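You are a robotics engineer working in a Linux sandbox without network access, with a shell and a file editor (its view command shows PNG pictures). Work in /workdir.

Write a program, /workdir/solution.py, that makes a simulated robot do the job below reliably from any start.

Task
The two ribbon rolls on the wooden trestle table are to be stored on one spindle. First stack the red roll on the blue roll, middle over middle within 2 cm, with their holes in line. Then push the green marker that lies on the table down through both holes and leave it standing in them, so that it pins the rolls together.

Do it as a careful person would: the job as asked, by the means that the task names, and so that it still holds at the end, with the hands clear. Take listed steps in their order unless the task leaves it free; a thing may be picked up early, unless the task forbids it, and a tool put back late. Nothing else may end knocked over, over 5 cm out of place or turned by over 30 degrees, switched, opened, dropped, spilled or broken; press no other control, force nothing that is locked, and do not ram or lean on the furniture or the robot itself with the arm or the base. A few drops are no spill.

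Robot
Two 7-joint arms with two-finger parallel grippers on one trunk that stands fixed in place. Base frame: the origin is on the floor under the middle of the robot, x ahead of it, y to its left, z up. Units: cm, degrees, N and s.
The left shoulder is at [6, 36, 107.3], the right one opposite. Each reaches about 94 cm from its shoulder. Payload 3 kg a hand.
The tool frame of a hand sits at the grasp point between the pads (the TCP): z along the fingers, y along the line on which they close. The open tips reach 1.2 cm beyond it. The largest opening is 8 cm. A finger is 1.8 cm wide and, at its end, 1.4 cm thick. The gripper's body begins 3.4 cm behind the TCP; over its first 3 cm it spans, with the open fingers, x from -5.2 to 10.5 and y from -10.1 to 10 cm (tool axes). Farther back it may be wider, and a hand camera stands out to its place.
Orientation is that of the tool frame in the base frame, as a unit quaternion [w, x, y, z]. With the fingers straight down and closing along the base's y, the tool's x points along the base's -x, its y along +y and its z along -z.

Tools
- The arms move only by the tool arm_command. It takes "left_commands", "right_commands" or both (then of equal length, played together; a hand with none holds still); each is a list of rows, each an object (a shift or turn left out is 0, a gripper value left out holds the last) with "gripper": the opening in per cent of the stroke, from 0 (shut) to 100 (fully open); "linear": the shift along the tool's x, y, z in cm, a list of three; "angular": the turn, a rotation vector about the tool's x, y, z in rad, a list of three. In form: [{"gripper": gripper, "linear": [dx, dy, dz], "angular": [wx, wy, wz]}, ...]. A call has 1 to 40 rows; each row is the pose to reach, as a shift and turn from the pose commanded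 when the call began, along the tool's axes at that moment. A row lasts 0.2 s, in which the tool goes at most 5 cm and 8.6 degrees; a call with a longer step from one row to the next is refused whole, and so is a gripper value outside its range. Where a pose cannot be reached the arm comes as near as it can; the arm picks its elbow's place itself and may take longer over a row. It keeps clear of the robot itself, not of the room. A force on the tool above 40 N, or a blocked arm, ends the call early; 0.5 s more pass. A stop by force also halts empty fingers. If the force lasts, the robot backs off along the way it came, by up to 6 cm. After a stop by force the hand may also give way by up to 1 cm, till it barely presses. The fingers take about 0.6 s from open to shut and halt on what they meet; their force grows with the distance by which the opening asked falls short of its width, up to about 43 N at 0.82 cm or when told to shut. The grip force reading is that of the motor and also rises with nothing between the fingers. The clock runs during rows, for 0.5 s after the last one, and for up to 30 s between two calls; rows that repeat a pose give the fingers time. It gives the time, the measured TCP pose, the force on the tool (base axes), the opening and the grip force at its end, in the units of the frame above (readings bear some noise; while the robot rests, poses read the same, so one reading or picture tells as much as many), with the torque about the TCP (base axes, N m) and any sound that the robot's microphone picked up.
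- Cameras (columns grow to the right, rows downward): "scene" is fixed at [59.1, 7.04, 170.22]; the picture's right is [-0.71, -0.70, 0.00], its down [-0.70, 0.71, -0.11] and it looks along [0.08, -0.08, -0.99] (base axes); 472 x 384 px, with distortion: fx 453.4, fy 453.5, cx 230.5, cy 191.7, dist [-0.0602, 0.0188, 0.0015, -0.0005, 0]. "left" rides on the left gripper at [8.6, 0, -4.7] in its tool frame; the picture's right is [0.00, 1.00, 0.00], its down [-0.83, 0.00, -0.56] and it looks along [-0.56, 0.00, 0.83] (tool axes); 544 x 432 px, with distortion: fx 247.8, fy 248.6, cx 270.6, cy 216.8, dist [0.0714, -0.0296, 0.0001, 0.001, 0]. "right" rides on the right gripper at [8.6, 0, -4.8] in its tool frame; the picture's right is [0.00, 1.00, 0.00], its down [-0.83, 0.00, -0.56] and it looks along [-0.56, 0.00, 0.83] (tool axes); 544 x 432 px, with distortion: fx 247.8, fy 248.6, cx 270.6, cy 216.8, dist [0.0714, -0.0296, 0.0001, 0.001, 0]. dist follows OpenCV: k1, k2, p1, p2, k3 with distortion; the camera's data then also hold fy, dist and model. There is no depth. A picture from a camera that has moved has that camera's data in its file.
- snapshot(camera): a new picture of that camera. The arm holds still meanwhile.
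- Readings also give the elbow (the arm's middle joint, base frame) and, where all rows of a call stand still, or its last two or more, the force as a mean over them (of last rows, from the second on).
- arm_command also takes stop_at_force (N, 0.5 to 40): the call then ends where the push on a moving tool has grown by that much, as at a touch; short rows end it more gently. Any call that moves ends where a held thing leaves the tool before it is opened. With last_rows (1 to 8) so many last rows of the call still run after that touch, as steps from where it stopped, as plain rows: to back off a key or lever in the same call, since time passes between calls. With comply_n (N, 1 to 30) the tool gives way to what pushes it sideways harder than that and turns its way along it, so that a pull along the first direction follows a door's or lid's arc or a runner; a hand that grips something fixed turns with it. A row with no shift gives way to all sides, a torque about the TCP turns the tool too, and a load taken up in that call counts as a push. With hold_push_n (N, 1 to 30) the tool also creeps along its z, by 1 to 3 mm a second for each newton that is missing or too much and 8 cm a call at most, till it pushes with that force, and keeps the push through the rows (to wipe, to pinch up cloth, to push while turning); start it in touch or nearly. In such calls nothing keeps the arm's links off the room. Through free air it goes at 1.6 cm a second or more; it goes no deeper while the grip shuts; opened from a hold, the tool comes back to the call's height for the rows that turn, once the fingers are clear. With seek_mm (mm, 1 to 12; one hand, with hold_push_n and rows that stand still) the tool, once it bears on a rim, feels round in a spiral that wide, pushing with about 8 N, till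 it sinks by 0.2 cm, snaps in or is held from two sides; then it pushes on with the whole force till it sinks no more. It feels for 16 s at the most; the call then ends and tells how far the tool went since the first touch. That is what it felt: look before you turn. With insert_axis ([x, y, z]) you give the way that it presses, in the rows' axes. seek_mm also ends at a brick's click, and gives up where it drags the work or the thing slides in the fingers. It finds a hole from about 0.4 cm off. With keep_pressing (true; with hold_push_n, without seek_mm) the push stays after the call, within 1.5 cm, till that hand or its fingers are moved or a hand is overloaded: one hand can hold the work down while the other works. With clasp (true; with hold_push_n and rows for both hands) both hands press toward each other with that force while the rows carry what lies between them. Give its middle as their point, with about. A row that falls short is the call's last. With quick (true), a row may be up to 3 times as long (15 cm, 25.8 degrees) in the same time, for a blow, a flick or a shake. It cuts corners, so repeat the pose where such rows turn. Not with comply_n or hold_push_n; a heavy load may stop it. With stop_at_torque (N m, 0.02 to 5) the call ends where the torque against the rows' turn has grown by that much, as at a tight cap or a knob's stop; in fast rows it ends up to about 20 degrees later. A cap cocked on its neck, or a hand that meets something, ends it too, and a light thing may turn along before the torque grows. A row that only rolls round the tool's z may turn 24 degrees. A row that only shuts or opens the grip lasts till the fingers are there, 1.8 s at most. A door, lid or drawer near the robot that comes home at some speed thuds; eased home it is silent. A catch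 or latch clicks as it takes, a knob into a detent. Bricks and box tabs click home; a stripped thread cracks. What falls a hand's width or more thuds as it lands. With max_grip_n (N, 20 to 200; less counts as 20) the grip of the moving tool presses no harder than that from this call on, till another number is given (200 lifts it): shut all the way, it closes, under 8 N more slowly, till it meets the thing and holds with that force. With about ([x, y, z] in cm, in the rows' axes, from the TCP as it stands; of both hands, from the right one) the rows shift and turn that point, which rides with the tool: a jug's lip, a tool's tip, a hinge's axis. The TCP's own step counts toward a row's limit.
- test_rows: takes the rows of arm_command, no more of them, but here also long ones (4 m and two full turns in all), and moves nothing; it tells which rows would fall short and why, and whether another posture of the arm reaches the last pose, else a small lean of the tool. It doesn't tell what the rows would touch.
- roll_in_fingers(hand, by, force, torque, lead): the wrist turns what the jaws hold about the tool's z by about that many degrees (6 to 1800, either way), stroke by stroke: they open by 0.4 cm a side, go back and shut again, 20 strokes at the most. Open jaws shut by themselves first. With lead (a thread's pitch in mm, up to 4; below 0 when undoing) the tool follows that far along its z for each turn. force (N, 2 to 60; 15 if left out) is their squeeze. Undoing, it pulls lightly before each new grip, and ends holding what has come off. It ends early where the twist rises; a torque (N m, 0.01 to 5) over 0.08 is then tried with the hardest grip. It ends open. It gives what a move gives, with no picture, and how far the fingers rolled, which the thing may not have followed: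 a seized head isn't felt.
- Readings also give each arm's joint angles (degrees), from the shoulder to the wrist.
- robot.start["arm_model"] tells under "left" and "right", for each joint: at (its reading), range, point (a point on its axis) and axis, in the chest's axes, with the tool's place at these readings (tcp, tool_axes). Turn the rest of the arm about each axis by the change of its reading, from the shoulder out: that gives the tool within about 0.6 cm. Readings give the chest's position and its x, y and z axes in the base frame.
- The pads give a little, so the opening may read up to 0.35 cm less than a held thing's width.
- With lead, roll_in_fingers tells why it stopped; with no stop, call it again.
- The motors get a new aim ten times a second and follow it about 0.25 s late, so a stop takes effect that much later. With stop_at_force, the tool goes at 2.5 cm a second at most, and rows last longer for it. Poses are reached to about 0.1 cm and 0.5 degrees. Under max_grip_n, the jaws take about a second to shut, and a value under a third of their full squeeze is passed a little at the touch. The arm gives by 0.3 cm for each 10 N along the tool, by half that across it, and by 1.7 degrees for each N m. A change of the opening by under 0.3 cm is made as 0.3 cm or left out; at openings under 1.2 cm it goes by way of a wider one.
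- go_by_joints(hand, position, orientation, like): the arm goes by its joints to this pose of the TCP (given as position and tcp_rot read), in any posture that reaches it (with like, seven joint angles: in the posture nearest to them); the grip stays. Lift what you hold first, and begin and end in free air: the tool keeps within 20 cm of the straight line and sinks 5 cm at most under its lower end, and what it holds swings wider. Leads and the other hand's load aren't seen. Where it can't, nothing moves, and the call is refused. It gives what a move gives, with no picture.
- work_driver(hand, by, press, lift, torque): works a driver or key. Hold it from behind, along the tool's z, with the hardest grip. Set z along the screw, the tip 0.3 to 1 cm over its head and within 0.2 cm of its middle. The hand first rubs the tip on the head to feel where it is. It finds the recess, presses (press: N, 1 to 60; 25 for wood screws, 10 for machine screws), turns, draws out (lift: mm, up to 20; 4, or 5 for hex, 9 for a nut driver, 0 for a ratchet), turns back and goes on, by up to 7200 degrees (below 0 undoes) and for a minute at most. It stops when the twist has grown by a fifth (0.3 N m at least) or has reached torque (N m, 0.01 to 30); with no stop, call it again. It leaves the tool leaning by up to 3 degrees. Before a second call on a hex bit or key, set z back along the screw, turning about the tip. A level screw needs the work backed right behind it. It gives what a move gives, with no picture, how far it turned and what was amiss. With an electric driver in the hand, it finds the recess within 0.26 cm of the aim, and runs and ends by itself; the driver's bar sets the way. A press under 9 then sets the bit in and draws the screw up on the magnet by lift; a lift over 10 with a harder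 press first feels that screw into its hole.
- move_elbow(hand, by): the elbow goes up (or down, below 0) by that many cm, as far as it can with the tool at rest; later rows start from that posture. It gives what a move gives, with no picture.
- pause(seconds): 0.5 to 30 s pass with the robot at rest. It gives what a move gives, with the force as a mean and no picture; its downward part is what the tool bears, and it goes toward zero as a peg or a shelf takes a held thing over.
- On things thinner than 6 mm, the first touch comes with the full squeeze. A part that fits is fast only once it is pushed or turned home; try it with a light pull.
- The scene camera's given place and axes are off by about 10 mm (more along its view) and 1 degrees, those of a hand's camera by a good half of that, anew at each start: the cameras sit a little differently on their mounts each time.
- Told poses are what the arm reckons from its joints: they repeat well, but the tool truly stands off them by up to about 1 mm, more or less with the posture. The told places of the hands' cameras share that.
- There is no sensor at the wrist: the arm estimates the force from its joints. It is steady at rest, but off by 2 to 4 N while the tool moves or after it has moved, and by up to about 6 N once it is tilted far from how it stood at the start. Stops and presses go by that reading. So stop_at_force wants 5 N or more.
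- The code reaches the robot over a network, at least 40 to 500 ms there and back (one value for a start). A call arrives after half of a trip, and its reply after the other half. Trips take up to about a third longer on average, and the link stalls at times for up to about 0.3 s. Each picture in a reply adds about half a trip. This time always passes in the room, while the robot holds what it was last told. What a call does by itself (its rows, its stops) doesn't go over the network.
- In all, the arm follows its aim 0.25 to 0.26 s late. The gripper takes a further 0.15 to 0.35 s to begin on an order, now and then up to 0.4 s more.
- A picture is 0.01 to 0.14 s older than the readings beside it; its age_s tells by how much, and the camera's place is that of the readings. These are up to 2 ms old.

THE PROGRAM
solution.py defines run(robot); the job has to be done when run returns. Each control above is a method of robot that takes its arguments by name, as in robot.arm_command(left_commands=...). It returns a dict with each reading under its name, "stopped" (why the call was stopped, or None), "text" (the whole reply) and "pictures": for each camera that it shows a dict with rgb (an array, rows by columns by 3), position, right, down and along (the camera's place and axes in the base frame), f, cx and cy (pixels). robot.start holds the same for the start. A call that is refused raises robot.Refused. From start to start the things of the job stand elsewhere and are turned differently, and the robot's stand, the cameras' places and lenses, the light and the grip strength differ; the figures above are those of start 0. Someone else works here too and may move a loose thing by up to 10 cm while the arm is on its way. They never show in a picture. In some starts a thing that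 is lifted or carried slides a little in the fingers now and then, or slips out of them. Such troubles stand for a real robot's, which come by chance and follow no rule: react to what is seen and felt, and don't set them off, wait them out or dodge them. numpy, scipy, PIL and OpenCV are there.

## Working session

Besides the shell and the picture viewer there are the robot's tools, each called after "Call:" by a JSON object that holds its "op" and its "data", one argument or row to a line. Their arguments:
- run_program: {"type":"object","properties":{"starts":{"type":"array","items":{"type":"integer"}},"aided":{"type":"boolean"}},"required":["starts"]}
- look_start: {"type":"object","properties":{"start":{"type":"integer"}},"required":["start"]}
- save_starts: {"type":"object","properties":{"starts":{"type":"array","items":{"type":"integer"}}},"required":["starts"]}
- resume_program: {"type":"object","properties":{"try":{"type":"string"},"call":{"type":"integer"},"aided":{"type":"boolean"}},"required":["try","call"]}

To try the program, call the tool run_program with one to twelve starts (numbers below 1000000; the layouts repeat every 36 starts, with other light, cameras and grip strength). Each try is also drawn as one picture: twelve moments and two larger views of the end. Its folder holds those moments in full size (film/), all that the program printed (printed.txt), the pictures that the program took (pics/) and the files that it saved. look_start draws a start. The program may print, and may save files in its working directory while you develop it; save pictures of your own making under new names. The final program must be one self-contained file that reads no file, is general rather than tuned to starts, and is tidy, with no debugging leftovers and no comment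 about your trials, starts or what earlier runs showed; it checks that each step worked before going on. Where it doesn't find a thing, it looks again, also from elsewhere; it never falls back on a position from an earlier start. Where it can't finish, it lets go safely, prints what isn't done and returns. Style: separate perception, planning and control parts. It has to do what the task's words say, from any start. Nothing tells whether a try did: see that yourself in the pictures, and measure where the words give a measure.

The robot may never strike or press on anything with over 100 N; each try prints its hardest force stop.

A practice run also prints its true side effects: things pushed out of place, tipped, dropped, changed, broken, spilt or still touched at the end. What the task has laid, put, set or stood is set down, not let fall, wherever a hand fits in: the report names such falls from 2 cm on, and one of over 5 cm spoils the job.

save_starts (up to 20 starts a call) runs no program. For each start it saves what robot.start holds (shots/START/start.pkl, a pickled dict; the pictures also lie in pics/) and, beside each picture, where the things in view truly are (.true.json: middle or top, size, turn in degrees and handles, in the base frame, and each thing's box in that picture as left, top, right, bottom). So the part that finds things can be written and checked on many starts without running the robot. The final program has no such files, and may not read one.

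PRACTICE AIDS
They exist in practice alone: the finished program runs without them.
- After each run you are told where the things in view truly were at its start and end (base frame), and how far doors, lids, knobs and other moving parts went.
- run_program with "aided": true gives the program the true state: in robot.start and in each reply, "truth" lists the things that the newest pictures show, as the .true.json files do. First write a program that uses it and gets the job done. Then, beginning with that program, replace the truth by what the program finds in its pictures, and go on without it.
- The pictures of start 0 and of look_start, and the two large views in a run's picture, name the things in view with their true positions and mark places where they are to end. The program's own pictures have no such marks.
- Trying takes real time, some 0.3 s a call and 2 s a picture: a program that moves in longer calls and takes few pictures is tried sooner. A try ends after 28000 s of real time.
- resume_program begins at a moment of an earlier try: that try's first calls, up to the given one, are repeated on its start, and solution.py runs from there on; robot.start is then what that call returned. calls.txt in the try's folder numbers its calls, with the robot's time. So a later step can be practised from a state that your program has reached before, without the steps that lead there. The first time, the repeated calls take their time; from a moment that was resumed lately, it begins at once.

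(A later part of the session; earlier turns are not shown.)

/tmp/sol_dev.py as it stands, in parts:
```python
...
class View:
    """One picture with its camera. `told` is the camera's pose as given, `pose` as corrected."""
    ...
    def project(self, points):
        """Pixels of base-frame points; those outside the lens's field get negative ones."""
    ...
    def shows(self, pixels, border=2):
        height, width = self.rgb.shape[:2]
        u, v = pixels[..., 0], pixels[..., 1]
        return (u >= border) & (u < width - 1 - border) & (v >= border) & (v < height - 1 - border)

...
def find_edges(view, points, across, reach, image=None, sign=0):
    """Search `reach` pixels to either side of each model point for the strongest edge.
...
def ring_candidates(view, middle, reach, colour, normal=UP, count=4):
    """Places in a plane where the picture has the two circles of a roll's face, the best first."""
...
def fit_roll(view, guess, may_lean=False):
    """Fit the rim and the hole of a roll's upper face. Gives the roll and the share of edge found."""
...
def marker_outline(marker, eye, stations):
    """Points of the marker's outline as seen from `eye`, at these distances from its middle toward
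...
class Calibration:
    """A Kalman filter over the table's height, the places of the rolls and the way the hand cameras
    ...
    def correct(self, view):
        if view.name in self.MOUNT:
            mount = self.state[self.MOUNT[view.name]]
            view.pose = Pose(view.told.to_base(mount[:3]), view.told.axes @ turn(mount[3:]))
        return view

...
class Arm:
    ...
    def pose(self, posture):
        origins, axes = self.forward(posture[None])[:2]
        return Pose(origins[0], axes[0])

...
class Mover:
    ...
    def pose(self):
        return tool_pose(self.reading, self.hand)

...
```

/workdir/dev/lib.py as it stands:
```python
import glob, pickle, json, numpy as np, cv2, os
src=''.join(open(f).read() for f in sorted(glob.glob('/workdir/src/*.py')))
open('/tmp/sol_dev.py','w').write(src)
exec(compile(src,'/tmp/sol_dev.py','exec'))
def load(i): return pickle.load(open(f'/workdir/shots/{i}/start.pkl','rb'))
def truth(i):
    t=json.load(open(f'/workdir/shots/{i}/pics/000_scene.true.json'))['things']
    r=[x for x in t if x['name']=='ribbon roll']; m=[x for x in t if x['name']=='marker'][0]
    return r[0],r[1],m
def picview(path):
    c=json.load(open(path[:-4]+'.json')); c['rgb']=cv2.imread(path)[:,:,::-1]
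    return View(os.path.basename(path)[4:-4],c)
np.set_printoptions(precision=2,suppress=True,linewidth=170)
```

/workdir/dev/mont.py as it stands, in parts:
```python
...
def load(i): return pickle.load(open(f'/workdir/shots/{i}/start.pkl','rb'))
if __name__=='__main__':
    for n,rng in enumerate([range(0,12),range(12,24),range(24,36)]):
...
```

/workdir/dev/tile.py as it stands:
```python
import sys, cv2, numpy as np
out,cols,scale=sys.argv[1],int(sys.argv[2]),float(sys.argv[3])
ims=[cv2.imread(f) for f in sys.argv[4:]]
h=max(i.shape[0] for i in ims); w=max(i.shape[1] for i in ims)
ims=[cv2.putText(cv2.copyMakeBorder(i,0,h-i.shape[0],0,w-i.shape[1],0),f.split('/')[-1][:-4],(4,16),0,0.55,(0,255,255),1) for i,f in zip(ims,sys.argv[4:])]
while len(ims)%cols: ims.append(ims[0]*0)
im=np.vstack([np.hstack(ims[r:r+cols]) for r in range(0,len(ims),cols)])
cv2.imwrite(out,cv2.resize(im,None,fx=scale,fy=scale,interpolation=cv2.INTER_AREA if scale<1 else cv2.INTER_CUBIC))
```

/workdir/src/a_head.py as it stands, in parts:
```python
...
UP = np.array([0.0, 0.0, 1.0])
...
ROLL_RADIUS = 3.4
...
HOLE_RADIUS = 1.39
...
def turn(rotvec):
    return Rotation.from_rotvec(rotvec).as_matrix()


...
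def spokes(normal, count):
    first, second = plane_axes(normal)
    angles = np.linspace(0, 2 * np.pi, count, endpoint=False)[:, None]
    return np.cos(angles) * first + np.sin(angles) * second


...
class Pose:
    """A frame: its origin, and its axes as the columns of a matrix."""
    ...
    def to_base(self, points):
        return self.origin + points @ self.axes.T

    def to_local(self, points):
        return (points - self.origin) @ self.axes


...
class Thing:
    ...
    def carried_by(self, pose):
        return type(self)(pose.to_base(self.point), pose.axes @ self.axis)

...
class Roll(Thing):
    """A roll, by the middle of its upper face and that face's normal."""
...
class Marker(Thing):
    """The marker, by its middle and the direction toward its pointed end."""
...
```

View /workdir/runs/005_start1/film.png

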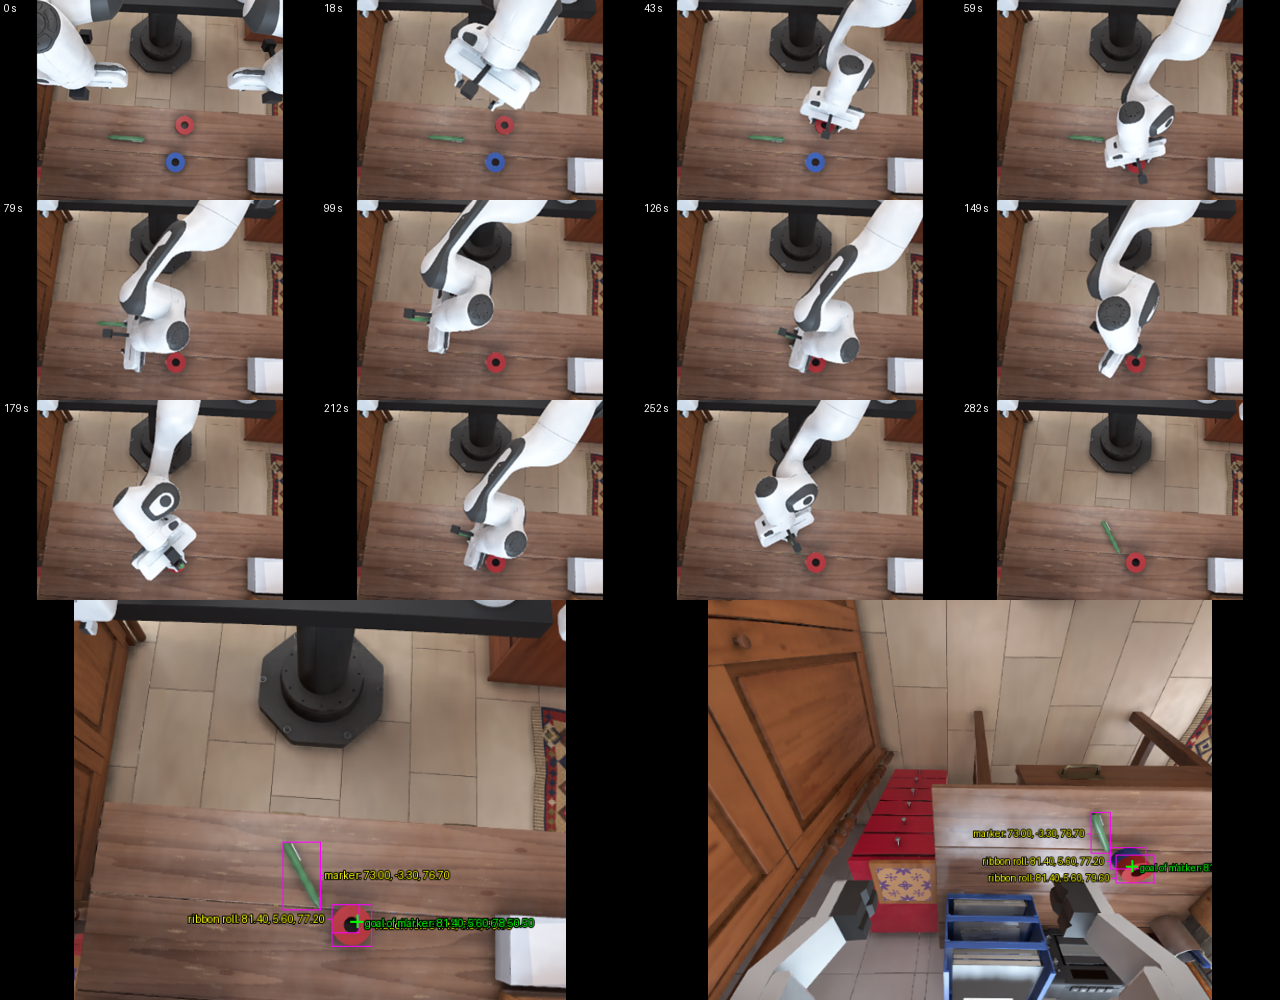

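```bash
cd /workdir/runs/005_start1 && sed -n 150,400p log.txt | grep -v "go_" | sed 's/\[ *-\?[0-9]*\. .*\] F/F/' | cut -c1-190 | head -90; ls pics | grep png | tr '\n' ' '
```

```text
    lay_down -> None 
    plan_grasp marker left -> Option(left [72.95 -1.9  77.47] z[-0.14 -0.53 -0.84] q[18. 52.  9. 72. 32. 56. 79.] c1.4) 
84 arm l 119.6 [72.95, -1.91, 87.49] F [-0.9, 0.3, -0.2] w 4.02 
85 snap left [([81.3, 5.6, 79.6], -11.0, 0), ([81.4, 5.6, 77.2], -159.0, 0), ([72.7, -2.9, 76.7], -15.0, 0)]
    sight left marker -> Marker([72.74 -2.68 76.55] [-0.26 -0.97  0.  ]) 
86 arm l 121.3 [73.0, -1.88, 80.59] F [-0.8, 0.7, 0.1] w 4.02 
87 snap left [([81.3, 5.6, 79.6], -11.0, 0), ([81.4, 5.6, 77.2], -159.0, 0), ([72.7, -2.9, 76.7], -15.0, 0)]
    sight left marker -> Marker([72.76 -2.68 76.55] [-0.26 -0.96 -0.  ]) 
88 arm l 125.5 [73.0, -1.88, 77.43] F [-1.0, -0.1, 1.1] w 4.02 stopped in row 18 (left hand): the force on the tool changed by as much as 
    lower -> -0.04 
89 arm l 126.5 [72.97, -1.99, 77.51] F [-0.5, 0.3, 0.0] w 4.02 
90 arm l 127.7 [72.96, -1.99, 77.53] F [0.0, 0.5, -0.2] w 1.53 
91 arm l 128.4 [72.96, -1.99, 77.53] F [0.1, 0.5, -0.4] w 1.53 
92 arm l 130.0 [73.04, -1.97, 84.47] F [-1.1, -0.2, -1.9] w 1.53 
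93 snap left [([81.3, 5.6, 79.6], -11.0, 0), ([81.4, 5.6, 77.2], -159.0, 0), ([72.8, -2.9, 83.6], -16.0, 0)]
    find_held_marker Marker([72.85 -2.66 83.49] [-0.27 -0.96  0.  ]) 1 -> Marker([72.94 -2.29 84.44] [-0.27 -0.96  0.01]) 
    fetch marker -> None 
96 snap left [([81.3, 5.6, 79.6], -11.0, 0), ([81.4, 5.6, 77.2], -159.0, 0), ([78.5, 2.7, 90.6], -45.0, 90)]
    sight left red -> Roll([81.33  5.64 80.68] [0. 0. 1.]) 
    find_lower_roll Roll([81.33  5.64 80.68] [0. 0. 1.]) -> None 
    find_held_marker Marker([77.88  2.14 91.13] [ 0. -0. -1.]) 1 -> Marker([77.92  2.12 90.85] [-0.  0. -1.]) 
97 arm l 135.4 [81.22, 5.64, 89.33] F [0.9, -2.7, -1.0] w 1.53 
98 snap left [([81.3, 5.6, 79.6], -11.0, 0), ([81.4, 5.6, 77.2], -159.0, 0), ([81.9, 6.3, 88.5], -45.0, 90)]
    find_held_marker Marker([81.27  5.65 88.72] [-0.  0. -1.]) 1 -> Marker([81.28  5.63 89.34] [ 0.  0. -1.]) 
99 arm l 137.4 [81.28, 5.59, 88.57] F [1.1, -1.5, -0.2] w 1.53 stopped in row 5 (left hand): the force on the tool changed by as much as w
100 arm l 138.5 [81.28, 5.53, 88.56] F [1.2, -0.6, -0.4] w 1.53 stopped in row 3 (left hand): the force on the tool changed by as much as w
    lower -> 5.79 
   !! pin the marker didn't go down through both holes
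101 arm l 139.7 [81.28, 5.65, 90.85] F [1.7, -1.9, -2.8] w 1.53 
103 snap left [([81.3, 5.6, 79.6], -11.0, 0), ([81.4, 5.6, 77.2], -159.0, 0), ([78.4, 2.7, 90.2], -45.0, 90)]
    sight left red -> Roll([81.33  5.62 80.68] [0. 0. 1.]) 
    find_lower_roll Roll([81.33  5.62 80.68] [0. 0. 1.]) -> None 
    find_held_marker Marker([77.88  2.2  91.07] [ 0.  0. -1.]) 1 -> Marker([77.9   2.17 90.52] [-0.01 -0.02 -1.  ]) 
104 arm l 142.5 [81.24, 5.57, 89.27] F [0.3, -2.4, -1.1] w 1.53 
105 snap left [([81.3, 5.6, 79.6], -11.0, 0), ([81.4, 5.6, 77.2], -159.0, 0), ([81.9, 6.2, 88.4], -45.0, 91)]
    find_held_marker Marker([81.33  5.53 88.73] [-0.01 -0.01 -1.  ]) 1 -> Marker([81.23  5.6  88.98] [-0.05 -0.06 -1.  ]) 
106 arm l 144.4 [81.22, 5.57, 88.53] F [1.3, -1.3, 0.3] w 1.53 stopped in row 5 (left hand): the force on the tool changed by as much as w
107 arm l 145.6 [81.22, 5.53, 88.51] F [2.4, -1.5, -1.8] w 1.53 stopped in row 3 (left hand): the force on the tool changed by as much as w
    lower -> 5.44 
   !! pin the marker didn't go down through both holes
108 arm l 146.8 [81.24, 5.6, 90.86] F [2.1, -1.2, -3.5] w 1.53 
113 arm l 155.2 [72.62, -3.24, 77.51] F [-0.4, 0.0, 1.8] w 1.53 stopped in row 14 (left hand): the force on the tool changed by as much as 
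114 arm l 156.6 [72.67, -3.27, 77.51] F [-0.1, -0.6, 1.3] w 1.53 stopped in row 4 (left hand): the force on the tool changed by as much as w
    lower -> 1.13 
115 arm l 158.1 [72.57, -3.28, 77.51] F [0.2, -0.2, 0.4] w 5.04 
116 arm l 160.1 [72.62, -3.29, 87.47] F [-1.2, 0.7, -1.3] w 5.04 
117 snap left [([81.3, 5.6, 79.6], -11.0, 0), ([81.4, 5.6, 77.2], -159.0, 0), ([72.4, -4.1, 76.7], -15.0, 0)]
    sight left marker -> Marker([72.41 -3.89 76.56] [-0.26 -0.96 -0.  ]) 
    lay_down -> None 
    plan_grasp marker left -> Option(left [72.62 -3.11 77.48] z[-0.14 -0.53 -0.84] q[19. 53.  9. 71. 32. 56. 80.] c0.3) 
119 arm l 163.0 [72.62, -3.13, 87.5] F [-0.9, -0.3, -0.1] w 4.02 
120 snap left [([81.3, 5.6, 79.6], -11.0, 0), ([81.4, 5.6, 77.2], -159.0, 0), ([72.4, -4.1, 76.7], -15.0, 0)]
    sight left marker -> Marker([72.39 -3.88 76.56] [-0.26 -0.96  0.  ]) 
121 arm l 164.7 [72.64, -3.09, 80.68] F [-0.5, -0.1, 0.9] w 4.02 
122 snap left [([81.3, 5.6, 79.6], -11.0, 0), ([81.4, 5.6, 77.2], -159.0, 0), ([72.4, -4.1, 76.7], -15.0, 0)]
    sight left marker -> Marker([72.45 -3.84 76.56] [-0.26 -0.96  0.  ]) 
123 arm l 168.9 [72.64, -3.07, 77.47] F [-0.9, -0.4, 1.4] w 4.02 stopped in row 18 (left hand): the force on the tool changed by as much as 
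    lower -> -0.01 
124 arm l 169.8 [72.64, -3.09, 77.55] F [-0.7, -1.3, 0.3] w 4.02 
125 arm l 171.0 [72.64, -3.09, 77.54] F [-0.7, -1.3, 0.2] w 1.53 
126 arm l 171.7 [72.64, -3.09, 77.54] F [-0.7, -1.3, 0.3] w 1.53 
127 arm l 173.3 [72.67, -3.03, 84.56] F [-1.0, 0.5, -1.1] w 1.53 
128 snap left [([81.3, 5.6, 79.6], -11.0, 0), ([81.4, 5.6, 77.2], -159.0, 0), ([72.4, -4.1, 83.7], -15.0, 0)]
    find_held_marker Marker([72.47 -3.77 83.58] [-0.26 -0.97  0.  ]) 1 -> Marker([72.53 -3.64 84.64] [-0.26 -0.96 -0.03]) 
    fetch marker -> None 
131 snap left [([81.3, 5.6, 79.6], -11.0, 0), ([81.4, 5.6, 77.2], -159.0, 0), ([78.5, 2.8, 90.7], -45.0, 88)]
    sight left red -> Roll([81.32  5.61 80.7 ] [0. 0. 1.]) 
    find_lower_roll Roll([81.32  5.61 80.7 ] [0. 0. 1.]) -> None 
    find_held_marker Marker([77.83  2.1  91.05] [-0. -0. -1.]) 1 -> Marker([77.8   2.07 91.3 ] [-0.1  -0.1  -0.99]) 
132 arm l 178.9 [81.42, 5.76, 89.22] F [0.2, -3.2, -0.8] w 1.53 
133 snap left [([81.3, 5.6, 79.6], -11.0, 0), ([81.4, 5.6, 77.2], -159.0, 0), ([82.2, 6.5, 88.4], -45.0, 96)]
    find_held_marker Marker([81.37  5.67 88.83] [ 0. -0. -1.]) 1 -> Marker([81.38  5.73 88.89] [ 0.11  0.1  -0.99]) 
   !! pin the marker has shifted in the fingers
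134 arm l 180.2 [81.42, 5.65, 90.97] F [2.1, -1.8, -2.6] w 1.53 
136 snap left [([81.3, 5.6, 79.6], -11.0, 0), ([81.4, 5.6, 77.2], -159.0, 0), ([78.6, 2.8, 90.4], -44.0, 87)]
    sight left red -> Roll([81.32  5.62 80.7 ] [0. 0. 1.]) 
    find_lower_roll Roll([81.32  5.62 80.7 ] [0. 0. 1.]) -> None 
    find_held_marker Marker([77.86  2.14 91.14] [ 0.  0. -1.]) 1 -> Marker([77.86  2.12 90.78] [-0.03 -0.02 -1.  ]) 
137 arm l 183.0 [81.38, 5.66, 89.43] F [1.6, -2.5, -0.8] w 1.53 
138 snap left [([81.3, 5.6, 79.6], -11.0, 0), ([81.4, 5.6, 77.2], -159.0, 0), ([82.0, 6.3, 88.5], -45.0, 89)]
    find_held_marker Marker([81.33  5.58 88.75] [-0. -0. -1.]) 1 -> Marker([81.31  5.31 90.02] [ 0.19  0.25 -0.95]) 
   !! pin the marker has shifted in the fingers
139 arm l 184.4 [81.38, 5.68, 90.86] F [1.2, -2.2, -1.7] w 1.53 
141 snap left [([81.3, 5.6, 79.6], -11.0, 0), ([81.4, 5.6, 77.2], -159.0, 0), ([78.2, 2.7, 89.2], -46.0, 71)]
    sight left red -> Roll([81.32  5.61 80.7 ] [0. 0. 1.]) 
    find_lower_roll Roll([81.32  5.61 80.7 ] [0. 0. 1.]) -> Roll([81.28  5.65 78.3 ] [0. 0. 1.]) 
    find_held_marker Marker([77.79  2.21 91.09] [-0. -0. -1.]) 1 -> Marker([77.59  2.17 89.96] [-0.2  -0.25 -0.95]) 
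   !! pin the marker has shifted in the fingers
142 arm l 187.4 [77.72, 2.38, 90.91] F [0.7, -0.7, -3.4] w 1.53 
144 snap left [([81.3, 5.6, 79.6], -11.0, 0), ([81.4, 5.6, 77.2], -159.0, 0), ([78.4, 2.8, 90.6], -45.0, 89)]
000_left.png 000_right.png 000_scene.png 007_left.png 010_left.png 012_left.png 014_left.png 017_left.png 019_left.png 021_left.png 026_left.png 031_left.png 034_left.png 040_left.png 045_left.png 047_left.png 055_left.png 061_left.png 063_left.png 069_left.png 074_left.png 076_left.png 083_left.png 089_left.png 099_left.png 103_left.png 105_left.png 112_left.png 116_left.png 118_left.png 124_left.png 126_left.png 140_left.png 143_left.png 145_left.png 152_left.png 155_left.png 158_left.png 161_left.png 163_left.png 166_left.png 170_left.png 172_left.png 177_left.png 179_left.png 185_left.png 193_left.png 196_left.png 198_left.png 205_left.png 211_left.png 213_left.png 225_left.png 228_left.png 230_left.png 237_left.png 243_left.png 
```

```bash
cd /workdir/runs/005_start1/pics && python3 ../../../dev/tile.py ../../../dev/t.png 3 1.0 063_left.png 083_left.png 089_left.png 116_left.png 118_left.png 166_left.png
```

```text
(no output)
```

View /workdir/dev/t.png

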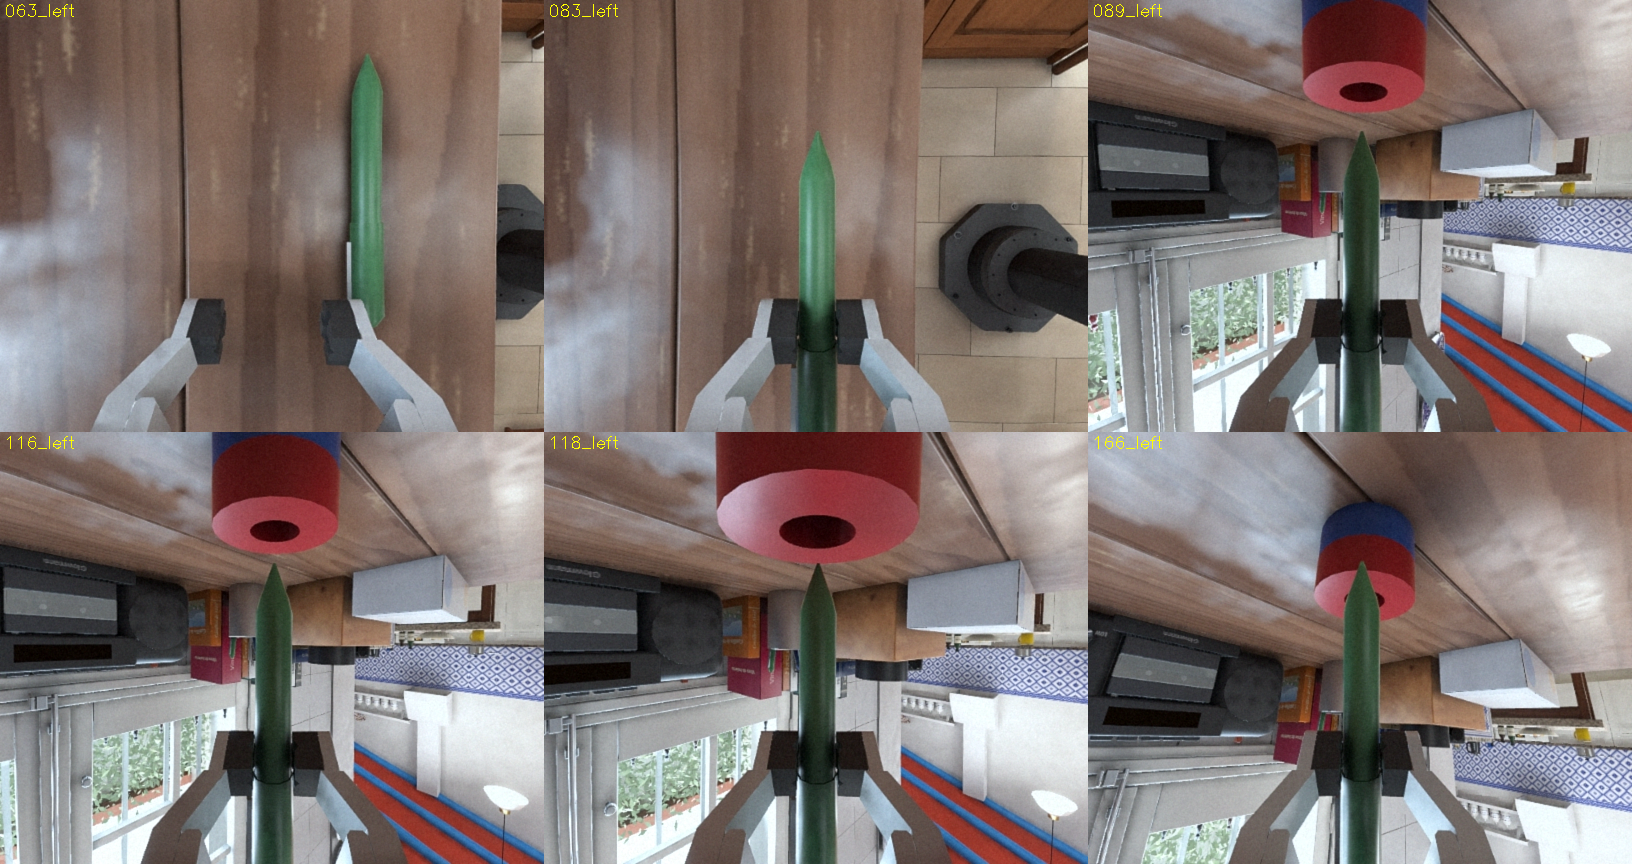

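```bash
cd /workdir/dev && cat >> lib.py <<'E'
def snaps(run):
    out=[]
    for s in pickle.load(open(f'/workdir/runs/{run}/snaps.pkl','rb'))['snaps']:
        c=Calibration(); c.state=s['calib']; s['view']=c.correct(View(s['camera'],s['pic']))
        s['pose']=s['tool'] and Pose(*s['tool']); out.append(s)
    return out
E
cat > t_prof.py <<'E'
from lib import *
import matplotlib; matplotlib.use('Agg'); import matplotlib.pyplot as plt
S=snaps('005_start1')
print([t for t in S[-3]['truth'] if t['name']=='marker'])
for s in S:
    if s['load'] and s['load'][0]=='marker':
        t=[t for t in s['truth'] if t['name']=='marker'][0]
        print(s['n'], s['pose'].to_local(np.array(t['centre'])), s['load'][1], s['load'][2])
print(S[-1]['calib'])
E
python3 t_prof.py 2>&1 || (sed -i '/matplotlib/d' t_prof.py; python3 t_prof.py)
```

```text
Traceback (most recent call last):
  File "/workdir/dev/t_prof.py", line 2, in <module>
    import matplotlib; matplotlib.use('Agg'); import matplotlib.pyplot as plt
    ^^^^^^^^^^^^^^^^^
ModuleNotFoundError: No module named 'matplotlib'
[{'name': 'marker', 'centre': [73.3, -3.1, 76.7], 'size': [1.7, 13.8, 1.4], 'yaw': 120.0, 'tilt': 0, 'foot_top_z': [76.0, 77.4]}]
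69 [ 0.37 -0.05  1.24] [-0.    0.    1.42] [0.84 0.   0.54]
74 [ 0.26 -0.02  1.28] [0.03 0.   1.37] [ 0.88 -0.    0.48]
93 [ 0.33 -0.02  1.25] [0.07 0.   1.21] [0.84 0.   0.54]
96 [ 0.26 -0.03  1.2 ] [0.26 0.01 0.21] [0.84 0.   0.54]
98 [ 0.19 -0.01  1.25] [ 0.49 -0.03  0.37] [0.84 0.01 0.54]
103 [ 0.32 -0.06  1.1 ] [-0.03 -0.05  0.03] [0.84 0.01 0.54]
105 [ 0.26 -0.01  1.23] [ 0.44 -0.09  0.31] [0.85 0.   0.52]
128 [ 0.46 -0.01  1.32] [0.12 0.   1.24] [0.84 0.   0.54]
131 [ 0.3  -0.    1.26] [ 0.57 -0.02  0.27] [0.82 0.   0.57]
133 [ 0.25 -0.02  1.33] [ 0.39 -0.02  0.09] [0.89 0.   0.45]
136 [ 0.35 -0.06  1.34] [0.32 0.   0.11] [ 0.82 -0.    0.58]
138 [0.28 0.02 1.26] [ 0.62 -0.02  0.3 ] [0.83 0.   0.55]
141 [ 0.32 -0.05  1.31] [-0.33 -0.2  -0.57] [0.61 0.05 0.79]
144 [ 0.36 -0.02  1.28] [ 0.48 -0.04  0.22] [0.83 0.01 0.56]
146 [ 0.3  -0.03  1.31] [ 1.05 -0.02  0.65] [0.81 0.   0.58]
151 [ 0.32 -0.02  1.22] [ 0.96 -0.03  0.57] [ 0.83 -0.    0.56]
153 [ 0.34 -0.01  1.34] [ 0.74 -0.02  0.42] [0.83 0.   0.56]
158 [0.36 0.01 1.26] [ 1.55 -0.    0.95] [0.83 0.01 0.55]
176 [ 0.47 -0.04  1.31] [0.14 0.   1.26] [ 0.84 -0.    0.55]
181 [ 0.28 -0.02  1.34] [ 0.25 -0.01  0.43] [0.87 0.   0.49]
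183 [ 0.35 -0.03  1.3 ] [ 0.18 -0.05  0.35] [ 0.89 -0.    0.46]
205 [0.41 0.02 1.22] [0.17 0.   1.26] [ 0.84 -0.    0.54]
[75.91 81.32  5.61 81.45  5.66 -0.06 -0.08 -0.74  0.    0.   -0.   -0.05  0.01 -0.58  0.    0.    0.  ]
```

```bash
cd /workdir/dev && cat > t_batch.py <<'E'
from lib import *
import sys
def batch(run, hand, verbose=True):
    S=snaps(run); obs=[]
    for s in S:
        if s['camera']!=hand: continue
        for k,t in enumerate([t for t in s['truth'] if t['name']=='ribbon roll']):
            c=np.array(t['centre'])+[0,0,1.2]
            if t['tilt']!=0 or min(abs(c[2]-78.4),abs(c[2]-80.8))>0.05: continue
            v=s['view']
            if not v.shows(v.project(c),20): continue
            cand=ring_candidates(v,c,1.5,'red',count=1)
            if not len(cand): continue
            r,sup=fit_roll(v,Roll(cand[0],UP))
            if sup<0.75 or np.linalg.norm(r.point-c)>1.2: continue
            ring=np.tile(spokes(UP,60),(2,1)); rad=np.repeat([HOLE_RADIUS,ROLL_RADIUS],60)[:,None]
            f,d,st=find_edges(v,r.point+rad*ring,ring,1.5)
            obs.append((v,c,f,d,st>2,s['n'],r))
    ring=np.tile(spokes(UP,60),(2,1))
    def res(p):
        out=[]
        for v,c,f,d,w,n,r in obs:
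            v.pose=Pose(v.told.to_base(p[:3]),v.told.axes@turn(p[3:6]))
            rad=np.repeat(p[6:8],60)[:,None]
            out.append(w*(np.sum((v.project(c+rad*ring)-f)*d,1)+np.repeat(p[8:10],60)))
        return np.concatenate(out)
    r=least_squares(res,[0,0,0,0,0,0,1.39,3.4,0,0],loss='soft_l1',f_scale=0.5)
    if verbose: print(run,hand,len(obs),'mount',r.x[:3],np.degrees(r.x[3:6]),'radii',r.x[6:8].round(3).tolist(),'pxbias',r.x[8:],'rms',np.sqrt(np.mean(r.fun**2)).round(2))
    return r.x
if __name__=='__main__':
    for a in sys.argv[1:]: batch(*a.split(':'))
E
python3 t_batch.py 005_start1:left
```

```text
005_start1 left 41 mount [-0.07  0.05 -0.73] [ 0.29  0.16 -0.16] radii [1.408, 3.418] pxbias [-0.48 -0.25] rms 0.9
```

```bash
cd /workdir/dev && cat > t_prof.py <<'E'
from lib import *
S=snaps('005_start1')
p=np.array([-0.07,0.05,-0.73,*np.radians([0.29,0.16,-0.16])])
st=np.array([1.0,1.5,2,2.5,3,3.5,4,4.4,4.8,5.0,5.2,5.6,6.0,6.3,6.6])
print('    ',st)
for s in S:
    if s['load'] and s['load'][0]=='marker':
        v=s['view']; v.pose=Pose(v.told.to_base(p[:3]),v.told.axes@turn(p[3:6]))
        m=Marker(np.array([0.33,0,1.28]),np.array([0.839,0,0.545])).carried_by(s['pose'])
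        pts,out=marker_outline(m,v.pose.origin,st)
        f,d,g=find_edges(v,pts,out,4)
        n=len(st); w=np.linalg.norm(f[:n]-f[n:],axis=1); w0=np.linalg.norm(v.project(pts[:n])-v.project(pts[n:]),axis=1)
        print(f"{s['n']:4d}", (np.linalg.norm(pts[:n]-pts[n:],axis=1)*w/w0/2*1000).round().astype(int), g.min().round())
E
python3 t_prof.py; python3 - <<'E'
import cv2, numpy as np
ims=[cv2.imread(f'/workdir/runs/005_start1/pics/{n}_left.png')[115:432,225:325] for n in ('083','089','118','166','172')]
cv2.imwrite('/workdir/dev/t.png',cv2.resize(np.hstack(ims),None,fx=3,fy=3,interpolation=cv2.INTER_NEAREST))
E
```

```text
     [1.  1.5 2.  2.5 3.  3.5 4.  4.4 4.8 5.  5.2 5.6 6.  6.3 6.6]
  69 [601 595 739 744 743 743 737 736 728 684 621 493 350 237  94] 0.0
  74 [691 698 806 807 728 805 774 700 703 662 608 516 377 277 128] 11.0
  93 [740 740 740 747 713 707 748 727 724 671 613 494 347 224 125] 15.0
  96 [699 732 756 725 771 731 698 702 699 642 596 514 337 238 128] 15.0
  98 [771 710 782 777 748 710 694 696 686 690 642 537 362 251 141] 0.0
 103 [712 734 804 831 785 757 711 711 703 647 640 511 345 244 134] 0.0
 105 [717 753 772 760 782 712 707 701 698 646 645 523 357 251 129] 18.0
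 128 [603 600 747 604 718 720 723 718 719 693 651 537 376 268 166] 0.0
 131 [725 753 735 690 771 722 711 694 687 647 649 492 368 253 153] 19.0
 133 [695 700 774 789 774 814 775 702 708 676 622 541 407 299 159] 17.0
 136 [729 750 736 771 775 719 700 691 685 711 665 523 393 282 173] 19.0
 138 [727 775 760 777 750 706 693 691 690 704 659 514 382 268 162] 15.0
 141 [711 701 738 748 699 709 702 705 712 691 678 626 394 282 190] 12.0
 144 [700 724 730 718 779 745 709 697 688 652 659 540 372 266 161] 19.0
 146 [728 768 747 773 755 702 687 692 684 707 653 518 387 274 164] 17.0
 151 [709 728 724 719 773 744 708 702 697 662 613 542 374 270 154] 17.0
 153 [772 791 783 725 773 700 692 693 692 659 656 519 393 280 173] 17.0
 158 [700 731 757 720 684 771 715 705 695 671 618 553 447 266 163] 0.0
 176 [599 595 598 605 710 715 724 714 720 697 646 537 388 276 173] 0.0
 181 [654 700 738 735 732 734 692 698 727 676 629 519 382 283 164] 16.0
 183 [707 701 699 702 741 699 703 706 697 681 624 519 389 285 176] 18.0
 205 [736 741 742 742 737 752 728 712 739 700 665 553 394 194  55] 0.0
```

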